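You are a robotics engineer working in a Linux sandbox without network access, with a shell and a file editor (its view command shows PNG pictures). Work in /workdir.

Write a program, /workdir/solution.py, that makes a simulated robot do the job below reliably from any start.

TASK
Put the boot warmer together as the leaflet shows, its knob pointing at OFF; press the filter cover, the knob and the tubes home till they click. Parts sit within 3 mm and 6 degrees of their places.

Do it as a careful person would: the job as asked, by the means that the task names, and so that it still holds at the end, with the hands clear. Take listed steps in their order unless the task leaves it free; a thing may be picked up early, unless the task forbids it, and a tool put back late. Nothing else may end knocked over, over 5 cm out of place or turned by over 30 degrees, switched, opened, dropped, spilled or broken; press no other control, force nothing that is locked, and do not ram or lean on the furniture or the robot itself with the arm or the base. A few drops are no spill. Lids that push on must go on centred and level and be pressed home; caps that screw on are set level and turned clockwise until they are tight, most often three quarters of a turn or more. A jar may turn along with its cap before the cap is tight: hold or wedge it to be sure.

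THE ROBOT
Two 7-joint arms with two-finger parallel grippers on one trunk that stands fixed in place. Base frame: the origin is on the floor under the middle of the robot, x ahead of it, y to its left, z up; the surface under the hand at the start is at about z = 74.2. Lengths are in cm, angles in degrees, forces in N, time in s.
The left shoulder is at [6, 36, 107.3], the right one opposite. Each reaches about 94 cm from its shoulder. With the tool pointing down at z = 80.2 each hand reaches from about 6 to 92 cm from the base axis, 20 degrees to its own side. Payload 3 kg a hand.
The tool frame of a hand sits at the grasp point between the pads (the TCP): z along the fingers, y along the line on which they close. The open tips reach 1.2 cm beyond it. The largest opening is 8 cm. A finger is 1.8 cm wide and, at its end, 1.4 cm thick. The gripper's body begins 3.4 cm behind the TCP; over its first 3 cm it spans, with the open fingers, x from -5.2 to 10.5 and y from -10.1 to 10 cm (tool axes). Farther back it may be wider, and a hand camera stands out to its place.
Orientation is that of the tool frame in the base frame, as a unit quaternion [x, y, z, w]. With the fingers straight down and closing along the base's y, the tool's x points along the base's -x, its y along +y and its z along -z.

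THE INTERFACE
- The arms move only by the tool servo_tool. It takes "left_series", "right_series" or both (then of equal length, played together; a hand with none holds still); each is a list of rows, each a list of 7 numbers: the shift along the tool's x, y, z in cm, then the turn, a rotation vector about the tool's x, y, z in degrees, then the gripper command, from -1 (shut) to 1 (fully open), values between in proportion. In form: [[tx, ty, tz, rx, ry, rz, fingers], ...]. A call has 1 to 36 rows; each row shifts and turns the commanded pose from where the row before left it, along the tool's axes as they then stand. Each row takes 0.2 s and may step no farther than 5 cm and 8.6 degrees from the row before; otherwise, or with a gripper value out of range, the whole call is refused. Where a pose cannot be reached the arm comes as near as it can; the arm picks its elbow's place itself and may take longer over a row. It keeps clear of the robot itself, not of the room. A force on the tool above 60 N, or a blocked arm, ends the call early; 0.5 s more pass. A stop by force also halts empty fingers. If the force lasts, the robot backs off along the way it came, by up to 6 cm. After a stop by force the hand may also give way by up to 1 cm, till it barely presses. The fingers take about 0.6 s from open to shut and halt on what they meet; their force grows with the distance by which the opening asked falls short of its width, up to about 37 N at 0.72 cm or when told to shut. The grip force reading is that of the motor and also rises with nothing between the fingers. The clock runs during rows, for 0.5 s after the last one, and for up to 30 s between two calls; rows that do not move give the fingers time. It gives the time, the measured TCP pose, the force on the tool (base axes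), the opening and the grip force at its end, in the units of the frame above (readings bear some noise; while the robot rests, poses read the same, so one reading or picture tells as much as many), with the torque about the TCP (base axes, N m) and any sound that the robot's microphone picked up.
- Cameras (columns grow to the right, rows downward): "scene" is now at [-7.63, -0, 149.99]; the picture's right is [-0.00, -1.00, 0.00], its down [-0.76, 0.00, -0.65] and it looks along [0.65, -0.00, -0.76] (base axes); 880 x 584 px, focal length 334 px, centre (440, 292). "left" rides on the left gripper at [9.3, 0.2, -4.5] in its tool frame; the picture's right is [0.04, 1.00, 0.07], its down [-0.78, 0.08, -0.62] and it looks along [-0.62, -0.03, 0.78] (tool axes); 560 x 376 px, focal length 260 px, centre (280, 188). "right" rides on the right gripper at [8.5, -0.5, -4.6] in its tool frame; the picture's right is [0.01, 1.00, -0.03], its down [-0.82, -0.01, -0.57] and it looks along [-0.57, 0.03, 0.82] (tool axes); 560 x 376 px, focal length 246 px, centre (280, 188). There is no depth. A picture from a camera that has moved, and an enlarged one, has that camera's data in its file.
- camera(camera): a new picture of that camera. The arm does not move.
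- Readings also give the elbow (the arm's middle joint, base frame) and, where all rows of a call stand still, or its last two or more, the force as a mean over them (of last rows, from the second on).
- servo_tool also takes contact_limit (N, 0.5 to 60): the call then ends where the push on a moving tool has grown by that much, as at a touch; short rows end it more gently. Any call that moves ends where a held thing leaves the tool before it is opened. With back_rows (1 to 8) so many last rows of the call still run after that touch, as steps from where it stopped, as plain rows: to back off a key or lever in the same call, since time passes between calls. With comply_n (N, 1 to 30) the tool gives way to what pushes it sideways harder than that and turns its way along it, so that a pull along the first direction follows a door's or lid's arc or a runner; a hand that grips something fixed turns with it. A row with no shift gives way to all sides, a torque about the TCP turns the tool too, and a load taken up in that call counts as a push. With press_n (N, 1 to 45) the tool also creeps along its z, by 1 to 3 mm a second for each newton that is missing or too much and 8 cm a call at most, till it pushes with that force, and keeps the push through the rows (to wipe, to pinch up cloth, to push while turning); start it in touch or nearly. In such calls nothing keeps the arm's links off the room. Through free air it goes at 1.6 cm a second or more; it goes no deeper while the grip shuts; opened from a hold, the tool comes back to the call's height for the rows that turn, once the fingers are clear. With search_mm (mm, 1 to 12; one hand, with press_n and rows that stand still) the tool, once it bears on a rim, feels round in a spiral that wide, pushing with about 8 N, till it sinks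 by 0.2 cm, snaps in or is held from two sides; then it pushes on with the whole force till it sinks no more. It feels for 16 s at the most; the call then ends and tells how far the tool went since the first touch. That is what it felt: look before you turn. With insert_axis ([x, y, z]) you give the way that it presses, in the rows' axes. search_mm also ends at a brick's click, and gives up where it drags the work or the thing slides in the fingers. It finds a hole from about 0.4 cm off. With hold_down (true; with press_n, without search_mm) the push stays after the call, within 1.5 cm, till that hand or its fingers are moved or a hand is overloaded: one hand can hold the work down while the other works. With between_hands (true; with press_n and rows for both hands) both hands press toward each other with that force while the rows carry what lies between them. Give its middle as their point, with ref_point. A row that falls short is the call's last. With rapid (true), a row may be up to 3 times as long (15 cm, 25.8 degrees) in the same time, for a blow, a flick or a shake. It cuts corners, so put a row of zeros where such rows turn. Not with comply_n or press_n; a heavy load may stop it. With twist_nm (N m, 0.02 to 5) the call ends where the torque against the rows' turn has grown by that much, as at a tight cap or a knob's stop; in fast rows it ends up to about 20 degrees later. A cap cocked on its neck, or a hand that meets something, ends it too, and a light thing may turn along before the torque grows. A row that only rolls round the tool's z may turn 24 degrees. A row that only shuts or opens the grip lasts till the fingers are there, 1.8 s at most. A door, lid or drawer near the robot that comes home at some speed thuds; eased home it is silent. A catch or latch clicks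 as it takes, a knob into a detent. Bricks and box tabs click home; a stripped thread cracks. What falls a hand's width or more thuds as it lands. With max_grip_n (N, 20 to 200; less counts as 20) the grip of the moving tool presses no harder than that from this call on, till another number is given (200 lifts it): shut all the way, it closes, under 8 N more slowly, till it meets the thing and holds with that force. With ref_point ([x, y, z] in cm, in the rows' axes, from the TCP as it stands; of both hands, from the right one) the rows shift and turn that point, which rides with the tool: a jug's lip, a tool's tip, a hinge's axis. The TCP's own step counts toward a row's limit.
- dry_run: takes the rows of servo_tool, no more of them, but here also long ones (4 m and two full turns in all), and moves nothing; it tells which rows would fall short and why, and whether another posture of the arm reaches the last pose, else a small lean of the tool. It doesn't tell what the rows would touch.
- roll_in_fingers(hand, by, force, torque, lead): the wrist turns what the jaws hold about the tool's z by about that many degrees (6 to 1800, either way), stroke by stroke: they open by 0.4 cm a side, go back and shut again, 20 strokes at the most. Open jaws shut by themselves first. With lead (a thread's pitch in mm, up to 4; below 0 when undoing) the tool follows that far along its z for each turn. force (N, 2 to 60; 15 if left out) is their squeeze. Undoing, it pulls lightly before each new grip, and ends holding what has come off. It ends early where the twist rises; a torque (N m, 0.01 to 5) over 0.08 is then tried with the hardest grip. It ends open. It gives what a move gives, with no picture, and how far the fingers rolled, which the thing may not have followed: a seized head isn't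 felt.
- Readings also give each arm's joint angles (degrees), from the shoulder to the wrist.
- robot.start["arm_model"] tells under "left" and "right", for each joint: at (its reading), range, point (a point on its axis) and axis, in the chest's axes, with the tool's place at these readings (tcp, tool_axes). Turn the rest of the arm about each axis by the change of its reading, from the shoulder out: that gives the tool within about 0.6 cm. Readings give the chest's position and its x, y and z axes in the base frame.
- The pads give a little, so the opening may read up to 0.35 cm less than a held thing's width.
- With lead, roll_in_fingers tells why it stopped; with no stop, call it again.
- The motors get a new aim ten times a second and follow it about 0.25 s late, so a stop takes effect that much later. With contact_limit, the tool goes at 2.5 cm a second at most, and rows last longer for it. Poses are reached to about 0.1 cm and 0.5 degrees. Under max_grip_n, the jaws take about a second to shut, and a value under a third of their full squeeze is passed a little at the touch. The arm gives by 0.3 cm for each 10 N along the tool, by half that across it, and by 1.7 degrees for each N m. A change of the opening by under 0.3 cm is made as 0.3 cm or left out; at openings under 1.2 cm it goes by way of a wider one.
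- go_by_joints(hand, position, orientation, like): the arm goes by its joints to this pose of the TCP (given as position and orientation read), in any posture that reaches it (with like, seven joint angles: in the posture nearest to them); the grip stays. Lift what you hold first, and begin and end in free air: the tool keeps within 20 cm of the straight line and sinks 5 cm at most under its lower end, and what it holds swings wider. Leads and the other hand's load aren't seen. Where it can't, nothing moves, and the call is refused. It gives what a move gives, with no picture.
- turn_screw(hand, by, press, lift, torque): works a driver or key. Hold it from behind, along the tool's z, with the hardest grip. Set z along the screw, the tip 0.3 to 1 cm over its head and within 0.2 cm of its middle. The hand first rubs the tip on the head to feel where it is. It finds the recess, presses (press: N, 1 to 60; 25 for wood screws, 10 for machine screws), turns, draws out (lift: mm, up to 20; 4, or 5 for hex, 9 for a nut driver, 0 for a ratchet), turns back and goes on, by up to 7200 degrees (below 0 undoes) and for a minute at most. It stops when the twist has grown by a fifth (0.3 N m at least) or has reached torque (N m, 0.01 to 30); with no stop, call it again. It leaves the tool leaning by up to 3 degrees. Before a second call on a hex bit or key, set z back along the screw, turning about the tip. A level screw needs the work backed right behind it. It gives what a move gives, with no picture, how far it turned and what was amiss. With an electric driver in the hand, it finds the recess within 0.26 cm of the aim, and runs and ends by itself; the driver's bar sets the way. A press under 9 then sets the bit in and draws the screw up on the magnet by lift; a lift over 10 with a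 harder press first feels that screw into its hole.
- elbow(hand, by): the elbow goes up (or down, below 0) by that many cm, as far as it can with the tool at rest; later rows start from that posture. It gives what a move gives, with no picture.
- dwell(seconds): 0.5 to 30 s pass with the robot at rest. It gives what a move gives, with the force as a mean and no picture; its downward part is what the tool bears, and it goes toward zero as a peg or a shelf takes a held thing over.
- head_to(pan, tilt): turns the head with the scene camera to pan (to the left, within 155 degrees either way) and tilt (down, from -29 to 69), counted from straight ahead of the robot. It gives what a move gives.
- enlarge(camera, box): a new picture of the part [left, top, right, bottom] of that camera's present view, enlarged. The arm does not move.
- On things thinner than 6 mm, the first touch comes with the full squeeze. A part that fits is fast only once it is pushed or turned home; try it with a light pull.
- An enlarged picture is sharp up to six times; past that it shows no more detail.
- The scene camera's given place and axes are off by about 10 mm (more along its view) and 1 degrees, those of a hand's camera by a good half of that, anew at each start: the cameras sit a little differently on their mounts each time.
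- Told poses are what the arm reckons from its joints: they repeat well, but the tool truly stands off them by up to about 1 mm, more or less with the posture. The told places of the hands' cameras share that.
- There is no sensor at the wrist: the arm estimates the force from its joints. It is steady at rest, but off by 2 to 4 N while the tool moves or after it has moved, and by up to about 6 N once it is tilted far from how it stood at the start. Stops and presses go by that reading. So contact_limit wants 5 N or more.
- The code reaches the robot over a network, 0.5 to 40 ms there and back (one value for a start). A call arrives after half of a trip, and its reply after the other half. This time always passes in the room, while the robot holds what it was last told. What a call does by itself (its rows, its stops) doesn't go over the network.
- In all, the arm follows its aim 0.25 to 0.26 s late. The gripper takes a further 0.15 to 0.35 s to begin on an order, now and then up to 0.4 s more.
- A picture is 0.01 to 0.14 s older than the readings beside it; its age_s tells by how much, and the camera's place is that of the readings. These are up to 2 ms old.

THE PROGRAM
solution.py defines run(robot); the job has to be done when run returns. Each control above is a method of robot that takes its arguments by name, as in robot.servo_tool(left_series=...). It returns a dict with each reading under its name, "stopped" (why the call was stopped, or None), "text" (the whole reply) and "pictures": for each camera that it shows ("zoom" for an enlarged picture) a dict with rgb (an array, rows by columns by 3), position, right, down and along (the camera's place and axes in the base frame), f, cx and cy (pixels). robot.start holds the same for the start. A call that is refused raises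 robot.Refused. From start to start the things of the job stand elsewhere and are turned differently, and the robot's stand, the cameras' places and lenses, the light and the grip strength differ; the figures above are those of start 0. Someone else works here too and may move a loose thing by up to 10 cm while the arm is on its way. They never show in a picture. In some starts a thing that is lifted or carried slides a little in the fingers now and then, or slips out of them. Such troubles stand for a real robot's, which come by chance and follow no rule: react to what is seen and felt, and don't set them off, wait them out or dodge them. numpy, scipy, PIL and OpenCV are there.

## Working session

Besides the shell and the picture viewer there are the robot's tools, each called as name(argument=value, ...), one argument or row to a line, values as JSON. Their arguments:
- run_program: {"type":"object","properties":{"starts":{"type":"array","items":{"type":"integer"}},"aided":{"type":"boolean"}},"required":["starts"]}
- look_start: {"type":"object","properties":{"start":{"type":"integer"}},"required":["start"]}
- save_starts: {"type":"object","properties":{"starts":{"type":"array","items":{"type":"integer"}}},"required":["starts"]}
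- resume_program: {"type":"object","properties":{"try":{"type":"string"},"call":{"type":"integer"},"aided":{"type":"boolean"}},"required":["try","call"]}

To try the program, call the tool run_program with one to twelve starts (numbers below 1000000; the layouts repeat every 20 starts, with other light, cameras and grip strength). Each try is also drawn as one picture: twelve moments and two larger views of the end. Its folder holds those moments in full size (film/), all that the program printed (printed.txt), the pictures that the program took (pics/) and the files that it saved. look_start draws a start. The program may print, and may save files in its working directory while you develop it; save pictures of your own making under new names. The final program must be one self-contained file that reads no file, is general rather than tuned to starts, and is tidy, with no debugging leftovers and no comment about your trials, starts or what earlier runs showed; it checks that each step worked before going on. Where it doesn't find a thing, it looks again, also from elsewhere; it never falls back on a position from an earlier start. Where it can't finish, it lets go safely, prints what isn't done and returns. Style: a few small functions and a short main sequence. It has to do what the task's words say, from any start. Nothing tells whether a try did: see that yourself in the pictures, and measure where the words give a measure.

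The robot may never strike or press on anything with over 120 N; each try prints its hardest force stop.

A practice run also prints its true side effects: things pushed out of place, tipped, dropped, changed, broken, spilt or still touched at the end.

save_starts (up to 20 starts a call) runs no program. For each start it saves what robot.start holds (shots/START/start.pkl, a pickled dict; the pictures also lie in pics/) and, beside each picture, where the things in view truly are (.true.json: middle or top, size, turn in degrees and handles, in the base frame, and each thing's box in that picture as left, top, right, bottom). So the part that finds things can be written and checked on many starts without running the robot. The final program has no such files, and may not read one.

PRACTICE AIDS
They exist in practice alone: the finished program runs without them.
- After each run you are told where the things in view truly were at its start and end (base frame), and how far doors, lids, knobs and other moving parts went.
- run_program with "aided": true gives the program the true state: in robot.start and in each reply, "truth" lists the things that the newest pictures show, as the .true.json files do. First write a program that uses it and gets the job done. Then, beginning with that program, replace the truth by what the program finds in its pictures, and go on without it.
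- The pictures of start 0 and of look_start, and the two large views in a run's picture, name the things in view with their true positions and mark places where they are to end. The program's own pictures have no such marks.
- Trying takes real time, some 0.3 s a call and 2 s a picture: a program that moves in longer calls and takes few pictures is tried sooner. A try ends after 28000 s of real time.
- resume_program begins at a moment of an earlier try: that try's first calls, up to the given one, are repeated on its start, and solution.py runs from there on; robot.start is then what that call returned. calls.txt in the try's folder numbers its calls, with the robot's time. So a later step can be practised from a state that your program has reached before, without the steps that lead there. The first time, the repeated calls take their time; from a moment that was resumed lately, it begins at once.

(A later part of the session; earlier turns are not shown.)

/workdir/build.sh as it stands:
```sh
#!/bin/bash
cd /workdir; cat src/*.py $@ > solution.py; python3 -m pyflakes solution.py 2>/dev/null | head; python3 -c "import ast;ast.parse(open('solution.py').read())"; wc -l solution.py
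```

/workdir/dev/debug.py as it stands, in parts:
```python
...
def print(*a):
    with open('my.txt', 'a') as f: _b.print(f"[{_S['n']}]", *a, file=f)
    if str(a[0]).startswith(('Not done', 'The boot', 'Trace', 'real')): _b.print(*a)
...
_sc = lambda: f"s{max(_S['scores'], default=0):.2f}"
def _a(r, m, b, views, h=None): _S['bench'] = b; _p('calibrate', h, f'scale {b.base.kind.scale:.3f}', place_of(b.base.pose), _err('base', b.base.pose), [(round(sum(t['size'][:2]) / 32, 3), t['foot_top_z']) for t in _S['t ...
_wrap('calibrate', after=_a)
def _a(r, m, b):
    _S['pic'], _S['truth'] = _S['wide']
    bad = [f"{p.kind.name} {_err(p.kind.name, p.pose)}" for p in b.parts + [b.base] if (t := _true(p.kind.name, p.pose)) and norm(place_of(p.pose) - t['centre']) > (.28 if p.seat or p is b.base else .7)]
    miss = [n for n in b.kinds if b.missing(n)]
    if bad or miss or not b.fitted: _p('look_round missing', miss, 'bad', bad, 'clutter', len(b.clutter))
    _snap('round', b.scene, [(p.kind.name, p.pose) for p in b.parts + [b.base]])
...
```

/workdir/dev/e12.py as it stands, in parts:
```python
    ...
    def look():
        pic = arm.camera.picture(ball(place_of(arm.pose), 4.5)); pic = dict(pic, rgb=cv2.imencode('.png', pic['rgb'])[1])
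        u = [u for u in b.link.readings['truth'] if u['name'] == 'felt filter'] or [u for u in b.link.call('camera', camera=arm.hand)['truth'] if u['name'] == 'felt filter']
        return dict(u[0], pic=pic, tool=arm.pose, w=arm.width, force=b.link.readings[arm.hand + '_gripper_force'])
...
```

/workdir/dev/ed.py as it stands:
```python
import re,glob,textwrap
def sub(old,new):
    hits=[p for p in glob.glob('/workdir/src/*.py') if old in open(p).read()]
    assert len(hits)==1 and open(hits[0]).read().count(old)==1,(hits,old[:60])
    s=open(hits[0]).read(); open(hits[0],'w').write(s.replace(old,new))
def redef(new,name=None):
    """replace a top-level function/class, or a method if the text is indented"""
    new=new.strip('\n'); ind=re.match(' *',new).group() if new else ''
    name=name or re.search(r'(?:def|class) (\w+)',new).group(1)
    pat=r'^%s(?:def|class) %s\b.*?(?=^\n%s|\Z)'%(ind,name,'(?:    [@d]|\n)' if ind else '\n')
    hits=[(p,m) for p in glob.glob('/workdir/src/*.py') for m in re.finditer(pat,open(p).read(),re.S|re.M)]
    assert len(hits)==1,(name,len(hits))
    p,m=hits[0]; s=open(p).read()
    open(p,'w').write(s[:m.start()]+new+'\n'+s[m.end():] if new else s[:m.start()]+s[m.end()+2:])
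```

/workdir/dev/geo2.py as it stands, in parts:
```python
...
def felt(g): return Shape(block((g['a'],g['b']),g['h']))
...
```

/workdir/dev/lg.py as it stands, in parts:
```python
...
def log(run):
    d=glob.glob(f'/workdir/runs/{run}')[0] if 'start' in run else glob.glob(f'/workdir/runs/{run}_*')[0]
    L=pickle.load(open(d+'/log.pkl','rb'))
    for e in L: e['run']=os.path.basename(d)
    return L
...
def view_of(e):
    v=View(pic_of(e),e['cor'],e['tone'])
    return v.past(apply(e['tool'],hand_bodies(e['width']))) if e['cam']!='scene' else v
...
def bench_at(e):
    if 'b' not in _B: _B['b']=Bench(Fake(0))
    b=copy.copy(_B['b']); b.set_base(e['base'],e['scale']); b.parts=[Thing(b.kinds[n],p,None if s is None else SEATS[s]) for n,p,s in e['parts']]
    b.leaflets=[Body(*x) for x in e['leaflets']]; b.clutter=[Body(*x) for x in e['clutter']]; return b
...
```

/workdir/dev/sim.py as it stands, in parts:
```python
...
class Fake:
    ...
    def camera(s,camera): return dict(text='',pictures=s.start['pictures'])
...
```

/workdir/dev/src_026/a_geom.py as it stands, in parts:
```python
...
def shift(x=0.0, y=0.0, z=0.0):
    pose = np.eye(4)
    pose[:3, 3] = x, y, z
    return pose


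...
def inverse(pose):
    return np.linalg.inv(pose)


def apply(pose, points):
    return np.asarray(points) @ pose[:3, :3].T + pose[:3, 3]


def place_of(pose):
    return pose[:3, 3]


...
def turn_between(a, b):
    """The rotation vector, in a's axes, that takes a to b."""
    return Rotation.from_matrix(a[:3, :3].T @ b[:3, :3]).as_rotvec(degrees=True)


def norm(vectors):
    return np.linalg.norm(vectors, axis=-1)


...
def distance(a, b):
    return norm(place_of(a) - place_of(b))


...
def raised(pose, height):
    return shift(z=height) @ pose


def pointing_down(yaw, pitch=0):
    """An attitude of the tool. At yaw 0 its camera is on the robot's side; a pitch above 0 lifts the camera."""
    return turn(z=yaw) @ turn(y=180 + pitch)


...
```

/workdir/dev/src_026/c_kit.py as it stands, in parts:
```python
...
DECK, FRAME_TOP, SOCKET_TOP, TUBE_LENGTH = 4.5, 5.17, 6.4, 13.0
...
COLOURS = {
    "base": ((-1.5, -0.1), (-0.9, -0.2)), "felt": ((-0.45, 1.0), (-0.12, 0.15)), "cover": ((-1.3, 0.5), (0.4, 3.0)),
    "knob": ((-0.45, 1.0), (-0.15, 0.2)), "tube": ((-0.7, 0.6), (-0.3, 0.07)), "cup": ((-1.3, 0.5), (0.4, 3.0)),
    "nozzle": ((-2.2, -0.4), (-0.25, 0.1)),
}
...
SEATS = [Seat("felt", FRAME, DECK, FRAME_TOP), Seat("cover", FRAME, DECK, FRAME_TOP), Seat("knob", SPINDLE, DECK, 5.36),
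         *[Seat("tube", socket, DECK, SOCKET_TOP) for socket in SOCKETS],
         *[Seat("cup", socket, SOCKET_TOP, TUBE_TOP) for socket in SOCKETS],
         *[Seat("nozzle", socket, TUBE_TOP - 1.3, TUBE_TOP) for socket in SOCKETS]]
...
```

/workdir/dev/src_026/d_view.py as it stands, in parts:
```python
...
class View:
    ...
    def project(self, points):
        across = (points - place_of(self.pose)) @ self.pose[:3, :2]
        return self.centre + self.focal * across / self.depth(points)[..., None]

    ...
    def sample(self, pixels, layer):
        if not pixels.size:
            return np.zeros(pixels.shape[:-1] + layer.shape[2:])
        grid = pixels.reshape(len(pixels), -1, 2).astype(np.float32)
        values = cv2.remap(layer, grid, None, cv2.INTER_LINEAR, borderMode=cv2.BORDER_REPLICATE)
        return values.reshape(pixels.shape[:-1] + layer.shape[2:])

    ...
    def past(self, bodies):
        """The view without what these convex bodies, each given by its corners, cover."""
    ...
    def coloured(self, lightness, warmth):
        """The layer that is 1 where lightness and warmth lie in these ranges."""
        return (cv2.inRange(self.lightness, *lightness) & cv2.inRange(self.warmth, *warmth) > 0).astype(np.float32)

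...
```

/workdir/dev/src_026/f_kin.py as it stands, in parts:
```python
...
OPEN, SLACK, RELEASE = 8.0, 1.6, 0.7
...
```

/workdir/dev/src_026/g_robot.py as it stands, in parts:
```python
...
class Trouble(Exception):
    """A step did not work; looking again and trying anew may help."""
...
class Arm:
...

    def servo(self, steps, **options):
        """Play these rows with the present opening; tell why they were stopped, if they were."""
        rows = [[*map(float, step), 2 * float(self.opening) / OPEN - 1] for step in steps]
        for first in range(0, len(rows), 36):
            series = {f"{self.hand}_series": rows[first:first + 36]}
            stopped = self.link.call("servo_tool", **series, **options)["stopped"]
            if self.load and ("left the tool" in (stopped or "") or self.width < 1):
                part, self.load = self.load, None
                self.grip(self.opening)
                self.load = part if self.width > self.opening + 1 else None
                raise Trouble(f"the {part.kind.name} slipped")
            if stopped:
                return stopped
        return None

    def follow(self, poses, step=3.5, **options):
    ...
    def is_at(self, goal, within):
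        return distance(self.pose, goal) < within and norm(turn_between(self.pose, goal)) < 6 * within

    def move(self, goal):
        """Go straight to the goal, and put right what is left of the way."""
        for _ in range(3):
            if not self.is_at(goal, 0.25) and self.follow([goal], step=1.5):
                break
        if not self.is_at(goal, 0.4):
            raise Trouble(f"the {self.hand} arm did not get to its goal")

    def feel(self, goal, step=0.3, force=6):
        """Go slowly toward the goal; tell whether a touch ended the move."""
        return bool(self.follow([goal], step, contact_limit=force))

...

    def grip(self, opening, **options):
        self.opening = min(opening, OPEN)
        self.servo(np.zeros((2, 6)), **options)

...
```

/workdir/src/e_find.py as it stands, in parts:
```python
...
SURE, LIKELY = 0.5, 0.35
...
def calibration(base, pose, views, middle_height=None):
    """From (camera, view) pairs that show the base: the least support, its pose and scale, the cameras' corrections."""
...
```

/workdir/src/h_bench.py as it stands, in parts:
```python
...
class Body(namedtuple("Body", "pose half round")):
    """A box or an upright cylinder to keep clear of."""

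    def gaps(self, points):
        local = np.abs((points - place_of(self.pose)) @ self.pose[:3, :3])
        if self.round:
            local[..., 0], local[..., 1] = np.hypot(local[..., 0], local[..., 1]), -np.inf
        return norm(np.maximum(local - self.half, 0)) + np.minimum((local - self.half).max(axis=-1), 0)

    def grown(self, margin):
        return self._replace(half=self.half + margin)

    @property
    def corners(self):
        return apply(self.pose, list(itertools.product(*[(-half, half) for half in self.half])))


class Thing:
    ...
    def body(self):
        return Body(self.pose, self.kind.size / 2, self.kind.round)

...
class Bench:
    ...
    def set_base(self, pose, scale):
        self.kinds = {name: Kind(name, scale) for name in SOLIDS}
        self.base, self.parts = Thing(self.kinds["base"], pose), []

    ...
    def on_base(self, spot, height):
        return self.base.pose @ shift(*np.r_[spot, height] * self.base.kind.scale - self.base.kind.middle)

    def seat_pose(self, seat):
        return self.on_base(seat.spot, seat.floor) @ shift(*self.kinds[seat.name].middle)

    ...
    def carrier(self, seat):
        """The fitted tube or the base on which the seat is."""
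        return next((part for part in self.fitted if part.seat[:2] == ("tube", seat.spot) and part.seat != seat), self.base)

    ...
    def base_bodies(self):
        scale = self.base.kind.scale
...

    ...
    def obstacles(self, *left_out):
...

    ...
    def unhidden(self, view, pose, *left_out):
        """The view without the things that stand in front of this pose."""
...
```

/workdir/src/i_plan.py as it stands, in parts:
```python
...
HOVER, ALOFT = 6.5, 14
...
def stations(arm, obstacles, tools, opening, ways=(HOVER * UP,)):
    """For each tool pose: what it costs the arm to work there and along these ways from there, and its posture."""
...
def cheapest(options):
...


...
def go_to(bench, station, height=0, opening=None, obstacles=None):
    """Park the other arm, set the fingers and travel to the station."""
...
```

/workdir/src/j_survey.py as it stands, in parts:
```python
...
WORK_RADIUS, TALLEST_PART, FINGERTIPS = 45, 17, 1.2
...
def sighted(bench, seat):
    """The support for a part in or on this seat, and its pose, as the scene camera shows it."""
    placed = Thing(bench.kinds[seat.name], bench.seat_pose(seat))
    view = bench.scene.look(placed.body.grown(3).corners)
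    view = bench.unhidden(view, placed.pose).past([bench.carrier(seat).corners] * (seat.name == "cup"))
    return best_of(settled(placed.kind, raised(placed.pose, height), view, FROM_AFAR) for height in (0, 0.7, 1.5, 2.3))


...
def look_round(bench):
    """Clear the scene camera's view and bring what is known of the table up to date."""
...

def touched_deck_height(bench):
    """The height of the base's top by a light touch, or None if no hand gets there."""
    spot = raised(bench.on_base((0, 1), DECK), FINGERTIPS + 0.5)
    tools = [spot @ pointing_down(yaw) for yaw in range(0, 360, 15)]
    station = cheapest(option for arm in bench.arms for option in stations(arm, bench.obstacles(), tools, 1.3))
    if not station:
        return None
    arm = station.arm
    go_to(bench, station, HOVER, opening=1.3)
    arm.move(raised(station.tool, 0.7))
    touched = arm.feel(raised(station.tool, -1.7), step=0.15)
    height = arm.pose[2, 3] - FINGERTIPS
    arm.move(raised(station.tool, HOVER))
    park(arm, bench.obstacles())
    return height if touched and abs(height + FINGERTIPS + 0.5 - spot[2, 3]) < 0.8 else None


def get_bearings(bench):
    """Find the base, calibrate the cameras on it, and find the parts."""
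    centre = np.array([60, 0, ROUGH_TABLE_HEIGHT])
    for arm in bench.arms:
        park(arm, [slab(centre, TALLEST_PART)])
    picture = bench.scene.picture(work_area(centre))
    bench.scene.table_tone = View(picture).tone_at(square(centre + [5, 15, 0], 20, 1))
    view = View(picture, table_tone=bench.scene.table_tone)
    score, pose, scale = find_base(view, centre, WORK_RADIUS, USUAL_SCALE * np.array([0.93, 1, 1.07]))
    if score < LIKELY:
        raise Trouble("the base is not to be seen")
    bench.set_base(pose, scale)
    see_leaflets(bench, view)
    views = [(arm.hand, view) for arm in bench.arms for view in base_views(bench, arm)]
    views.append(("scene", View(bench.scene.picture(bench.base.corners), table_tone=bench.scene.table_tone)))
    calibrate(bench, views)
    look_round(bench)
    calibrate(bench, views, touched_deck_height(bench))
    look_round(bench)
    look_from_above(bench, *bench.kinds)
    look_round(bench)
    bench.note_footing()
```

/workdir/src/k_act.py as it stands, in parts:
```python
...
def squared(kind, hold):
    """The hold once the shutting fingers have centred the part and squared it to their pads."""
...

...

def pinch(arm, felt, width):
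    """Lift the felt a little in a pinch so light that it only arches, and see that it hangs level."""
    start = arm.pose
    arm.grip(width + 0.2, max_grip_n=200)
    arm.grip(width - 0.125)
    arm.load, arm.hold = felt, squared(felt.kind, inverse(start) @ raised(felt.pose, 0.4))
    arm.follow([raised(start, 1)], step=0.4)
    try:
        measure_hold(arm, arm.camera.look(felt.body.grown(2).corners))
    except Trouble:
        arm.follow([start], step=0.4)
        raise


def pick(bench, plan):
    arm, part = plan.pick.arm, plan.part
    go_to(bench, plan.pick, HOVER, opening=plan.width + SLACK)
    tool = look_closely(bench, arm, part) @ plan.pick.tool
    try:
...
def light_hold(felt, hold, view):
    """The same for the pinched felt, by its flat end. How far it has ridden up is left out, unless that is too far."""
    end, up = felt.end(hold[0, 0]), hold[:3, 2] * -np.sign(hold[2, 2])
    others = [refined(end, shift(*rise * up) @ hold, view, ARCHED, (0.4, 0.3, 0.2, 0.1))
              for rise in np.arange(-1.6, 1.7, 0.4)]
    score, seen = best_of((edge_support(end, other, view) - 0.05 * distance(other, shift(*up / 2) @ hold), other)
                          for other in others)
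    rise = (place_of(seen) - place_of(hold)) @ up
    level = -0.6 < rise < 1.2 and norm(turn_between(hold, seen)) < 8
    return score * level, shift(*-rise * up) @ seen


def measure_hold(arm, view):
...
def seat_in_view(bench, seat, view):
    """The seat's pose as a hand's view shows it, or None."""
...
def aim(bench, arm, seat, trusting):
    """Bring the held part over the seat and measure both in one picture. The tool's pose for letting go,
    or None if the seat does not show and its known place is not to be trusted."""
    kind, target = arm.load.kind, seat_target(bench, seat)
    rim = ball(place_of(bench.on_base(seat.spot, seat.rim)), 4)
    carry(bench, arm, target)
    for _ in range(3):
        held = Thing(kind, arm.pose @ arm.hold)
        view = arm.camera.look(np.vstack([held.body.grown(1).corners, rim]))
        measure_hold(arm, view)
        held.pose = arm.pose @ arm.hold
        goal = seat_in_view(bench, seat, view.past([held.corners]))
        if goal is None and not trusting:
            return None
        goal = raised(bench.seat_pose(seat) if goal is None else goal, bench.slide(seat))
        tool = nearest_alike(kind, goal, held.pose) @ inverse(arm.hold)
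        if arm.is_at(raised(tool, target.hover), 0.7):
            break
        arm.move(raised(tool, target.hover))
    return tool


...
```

```bash
cd /workdir/dev; python3 - <<'EOF'
from ed import *
redef('''
def pinch(arm, felt, width):
    """Lift the felt a little in a pinch so light that it only arches, and see that it hangs level."""
    start, squeeze = arm.pose, 0.16
    for _ in range(4):
        arm.grip(width + 0.25, max_grip_n=200)
        arm.grip(width - squeeze, rows=6)
        if 0.11 < width - arm.width < 0.27:
            break
        squeeze += 0.04 * (width - arm.width < squeeze)
    arm.load, arm.hold = felt, squared(felt.kind, inverse(start) @ raised(felt.pose, 0.4))
    arm.follow([raised(start, 1)], step=0.4)
    try:
        measure_hold(arm, arm.camera.look(felt.body.grown(2).corners))
    except Trouble:
        arm.follow([start], step=0.4)
        raise
''')
sub('''    def grip(self, opening, **options):
        self.opening = min(opening, OPEN)
        self.servo(np.zeros((2, 6)), **options)''','''    def grip(self, opening, rows=2, **options):
        self.opening = min(opening, OPEN)
        self.servo(np.zeros((rows, 6)), **options)''')
sub('''    return score * level, shift(*-rise * up) @ seen''','''    pale = view.sample(view.project(apply(seen, felt.inner_points)), view.coloured((-2, 2), COLOURS["felt"][1])).mean()
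    return score * level * (pale > 0.75), shift(*-rise * up) @ seen''')
sub('''        goal = seat_in_view(bench, seat, view.past([held.corners]))
        if goal is None and not trusting:''','''        goal = seat_in_view(bench, seat, view.past([held.corners]))
        if goal is None:
            goal = seat_in_view(bench, seat, arm.camera.look(bench.carrier(seat).corners).past([held.corners]))
        if goal is None and not trusting:''')
sub('''    view = bench.unhidden(view, placed.pose).past([bench.carrier(seat).corners] * (seat.name == "cup"))''',
'''    hiding = {"tube": bench.base_bodies()[1:], "cup": [bench.carrier(seat)]}.get(seat.name, [])
    view = bench.unhidden(view, placed.pose).past(thing.corners for thing in hiding)''')
EOF
cd ..; ./build.sh; cd dev; cat sim.py | head -60; python3 - <<'EOF'
from lg import *
for d in sorted(glob.glob('/workdir/runs/027_*')):
    out=[]
    for e in log(os.path.basename(d)):
        if e['tag']=='inspect' and SEATS[e['seat']].name=='tube':
            b=bench_at(e); b.scene=copy.copy(b.scene); b.scene.look=lambda p,e=e: view_of(e)
            seat=SEATS[e['seat']]; s,p=sighted(b,seat)
            out.append(f"{e['n']}: {s:.2f} {place_of(p)-place_of(b.seat_pose(seat))} {turn_between(b.seat_pose(seat),p)[:2].round(1)}")
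    print(os.path.basename(d),*out,sep='\n   ')
EOF
```

```text
1873 solution.py
from data import *
class Fake:
    class Refused(Exception): pass
    def __init__(s,n): s.start=pickle.load(open(f'/workdir/shots/{n}/start.pkl','rb'))
    def camera(s,camera): return dict(text='',pictures=s.start['pictures'])
def bench_of(s):
    L,P,scale,z,T=load(s); p,sc,cor,ts=pickle.load(open(f'/tmp/cal{s}.pkl','rb'))
    b=Bench(Fake(s)); b.set_base(p,sc)
    pic=[e for e in L if e['name']=='wide'][0]['pic']
    return b,pic,View(pic,cor['scene'],ts),[(n,q@shift(*Kind(n,scale).middle)) for n,q in P if n!='base']
def show(b,pic,v):
    im=draw(pic,[(t.kind,t.pose,v) for t in b.parts],r=6)
    for w in b.leaflets: cv2.polylines(im,[v.project(w.corners[[0,1,3,2]]).astype(np.int32)],True,(255,0,0),2)
    for c in b.clutter:
        t=np.linspace(0,6.3,20); cv2.polylines(im,[v.project(apply(c.pose,np.c_[np.cos(t),np.sin(t),0*t]*c.half[0])).astype(np.int32)],True,(0,255,255),1)
    return im
FIX=pickle.load(open('/workdir/dev/tubefix.pkl','rb'))
def true_bench(s):
    """bench with true parts, and seen leaflets and clutter"""
    b,pic,v,tr=bench_of(s)
    L,P,scale,z,T=load(s)
    b.set_base([p for n,p in P if n=='base'][0]@shift(z=3.2*scale),scale)
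    _,lf,cl=pickle.load(open(f'/tmp/w{s}.pkl','rb'))
    b.leaflets=[Body(*x) for x in lf]; b.clutter=[Body(*x) for x in cl]
    for n,q in tr:
        key=(s,round(q[0,3],1),round(q[1,3],1))
        b.parts.append(Thing(b.kinds[n],FIX[key] if n=='tube' and key in FIX else q))
    b.clutter=[c for c in b.clutter if least_gaps([p.body for p in b.parts],place_of(c.pose)[None])[0]>1]; b.note_footing()
    return b
def top(b,extra=()):
    k=5; im=np.full((70*k,120*k,3),255,np.uint8)
    px=lambda p:(np.c_[(65-p[:,1]),(105-p[:,0])]*k).astype(np.int32)
    for x in range(40,105,10): cv2.line(im,(0,(105-x)*k),(120*k,(105-x)*k),(220,220,220)); cv2.putText(im,str(x),(0,(105-x)*k),0,.35,(0,0,0))
    for y in range(-50,65,10): cv2.line(im,((65-y)*k,0),((65-y)*k,70*k),(220,220,220)); cv2.putText(im,str(y),((65-y)*k,70*k-3),0,.35,(0,0,0))
    for c in b.clutter: cv2.circle(im,tuple(map(int,px(place_of(c.pose)[None])[0])),int(c.half[0]*k),(0,180,180))
    for w in b.leaflets: cv2.polylines(im,[px(w.corners[[0,1,3,2]])],True,(255,0,0))
    for t in [b.base]+b.parts:
        cv2.polylines(im,[cv2.convexHull(px(t.corners))],True,(0,0,0)); cv2.putText(im,t.kind.name[:2],tuple(map(int,px(place_of(t.pose)[None])[0]-[7,-3])),0,.4,(0,0,200))
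    for s in SEATS[1:5]: cv2.polylines(im,[cv2.convexHull(px(apply(b.seat_pose(s),b.kinds[s.name].corners)))],True,(0,150,0))
    return im
def why(b,part):
    obs=b.obstacles(part); names=['table']+['clutter']*len(b.clutter)+['base','sock','sock']+['leaf']*len(b.leaflets)+[p.kind.name for p in b.parts if p is not part]
    rows=[]
    for width,tools in [*grasps(part,0).items(),*grasps(part,1).items()]:
        for arm in b.arms:
            j,ok=arm.kinematics.solve(tools); m,r=arm_spheres(arm.kinematics,j,hand_spheres(width+SLACK))
            g=np.array([np.min([o.gaps(m+h*UP) for h in (0,2,4,6.5)],0)-r for o in obs])
            for k,t in enumerate(tools):
                o,sp=np.unravel_index(g[:,k].argmin(),g[:,k].shape)
                seats=[s for s in b.open_seats() if s.name==part.kind.name]
                pl=[placings(arm,[inverse(t)@part.pose],width,seat_target(b,s))[0] for s in seats] if ok[k] and g[:,k].min()>-1.5 else []
                rows.append((g[:,k].min(),ok[k],f"{arm.hand[0]} w{width} yaw{wrap(yaw_of(t)+180):.0f} p{np.degrees(np.arcsin(t[2,0])):.0f} gap{g[:,k].min():.1f} {names[o]} sph{sp} place{[p and round(p.cost) for p in pl]}",any(pl)))
    print(part.kind.name,place_of(part.pose),'reach',sum(r[1] for r in rows),'/',len(rows))
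    for r in sorted([r for r in rows if r[3]],key=lambda r:-r[0])[:3]: print('   +',r[2])
    for r in sorted([r for r in rows if r[1] and not r[3]],key=lambda r:-r[0])[:2]: print('   -',r[2])
027_start41
   192: 0.95 [ 0.    0.02 -0.05] [-0.2  0.9]
   218: 0.98 [0.   0.01 0.06] [-0.2 -0.6]
027_start44
   234: 0.85 [ 0.   -0.02 -0.09] [-0.1 -1.4]
   242: 0.84 [ 0.   -0.02 -0.22] [-0.2 -1.3]
   258: 0.02 [ 0.   -0.19  1.14] [-0.4  0.4]
   288: 0.95 [ 0.   -0.06  0.03] [-0.2  1.5]
   299: 0.94 [ 0.   -0.07 -0.06] [-0.1  1.5]
027_start45
   139: 0.93 [ 0.    0.04 -0.08] [-0.2  0.5]
   177: 0.98 [0.   0.01 0.01] [-0.1 -0.4]
027_start47
027_start49
027_start53
   165: 0.86 [ 0.    0.   -0.03] [-0.8  0.1]
   175: 0.87 [ 0.    0.01 -0.14] [-0.7  0.1]
   202: 0.87 [ 0.   -0.03 -0.02] [-0.8 -0. ]
   211: 0.86 [ 0.   -0.01 -0.14] [-0.7 -0.1]
027_start56
   140: 0.92 [ 0.    0.01 -0.14] [-0.5 -0. ]
   158: 0.90 [ 0.   -0.06 -0.33] [-0.2 -0.2]
027_start59
   156: 0.87 [ 0. -0.  0.] [-1.  -0.2]
   165: 0.87 [ 0.    0.   -0.14] [-1.1 -0.2]
   191: 0.90 [ 0.   -0.01 -0.03] [-0.4  0.1]
```

```bash
cd /workdir/dev; python3 - <<'EOF'
from ed import *
redef('''
def touched_deck_height(bench):
    """The height of the base's top by a light touch, or None if no hand got there or the base was moved meanwhile."""
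    spot = bench.on_base((0, 1), DECK)
    tools = [raised(spot, FINGERTIPS + 0.5) @ pointing_down(yaw) for yaw in range(0, 360, 15)]
    station = cheapest(option for arm in bench.arms for option in stations(arm, bench.obstacles(), tools, 1.3))
    if not station:
        return None
    arm = station.arm
    go_to(bench, station, HOVER, opening=1.3)
    arm.feel(raised(station.tool, 0.7), step=0.5, force=8)
    touched = arm.feel(raised(station.tool, -1.7), step=0.15)
    height = arm.pose[2, 3] - FINGERTIPS
    arm.move(raised(station.tool, HOVER))
    look_round(bench)
    unmoved = distance(spot, bench.on_base((0, 1), DECK)) < 0.5
    return height if touched and unmoved and abs(height - spot[2, 3]) < 0.8 else None
''')
sub('''    calibrate(bench, views)
    look_round(bench)
    calibrate(bench, views, touched_deck_height(bench))
''','''    calibrate(bench, pose, views)
    pose = bench.base.pose
    look_round(bench)
    calibrate(bench, pose, views, touched_deck_height(bench) or touched_deck_height(bench))
''')
redef('''
def calibrate(bench, pose, views, deck_height=None):
    """Settle the base's pose in these views, the kit's size and the cameras' corrections."""
    base = bench.base.kind
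    middle_height = deck_height and deck_height - DECK * base.scale + base.middle[2]
    score, pose, scale, corrections = calibration(base, pose, views, middle_height)
    if score < LIKELY:
        raise Trouble("the pictures of the base do not agree")
    bench.set_base(pose, scale)
    for camera in [bench.scene] + [arm.camera for arm in bench.arms]:
        camera.correction = corrections[camera.name]
''')
redef('''
    def move(self, goal):
        """Go straight to the goal, and put right what is left of the way unless something holds the hand back."""
        for _ in range(3):
            if self.is_at(goal, 0.25) or self.follow([goal], step=1.5) or self.force > 12:
                break
        if not self.is_at(goal, 0.4):
            raise Trouble(f"the {self.hand} arm did not get to its goal")
''')
sub('''    def servo(self, steps''','''    @property
    def force(self):
        return norm(self.link.readings[f"{self.hand}_ft_force"])

    def servo(self, steps''')
s=open('debug.py').read().replace("def _a(r, m, b, views, h=None)","def _a(r, m, b, pose, views, h=None)"); open('debug.py','w').write(s)
EOF
cd ..; ./build.sh dev/debug.py
```

```text
1994 solution.py
```

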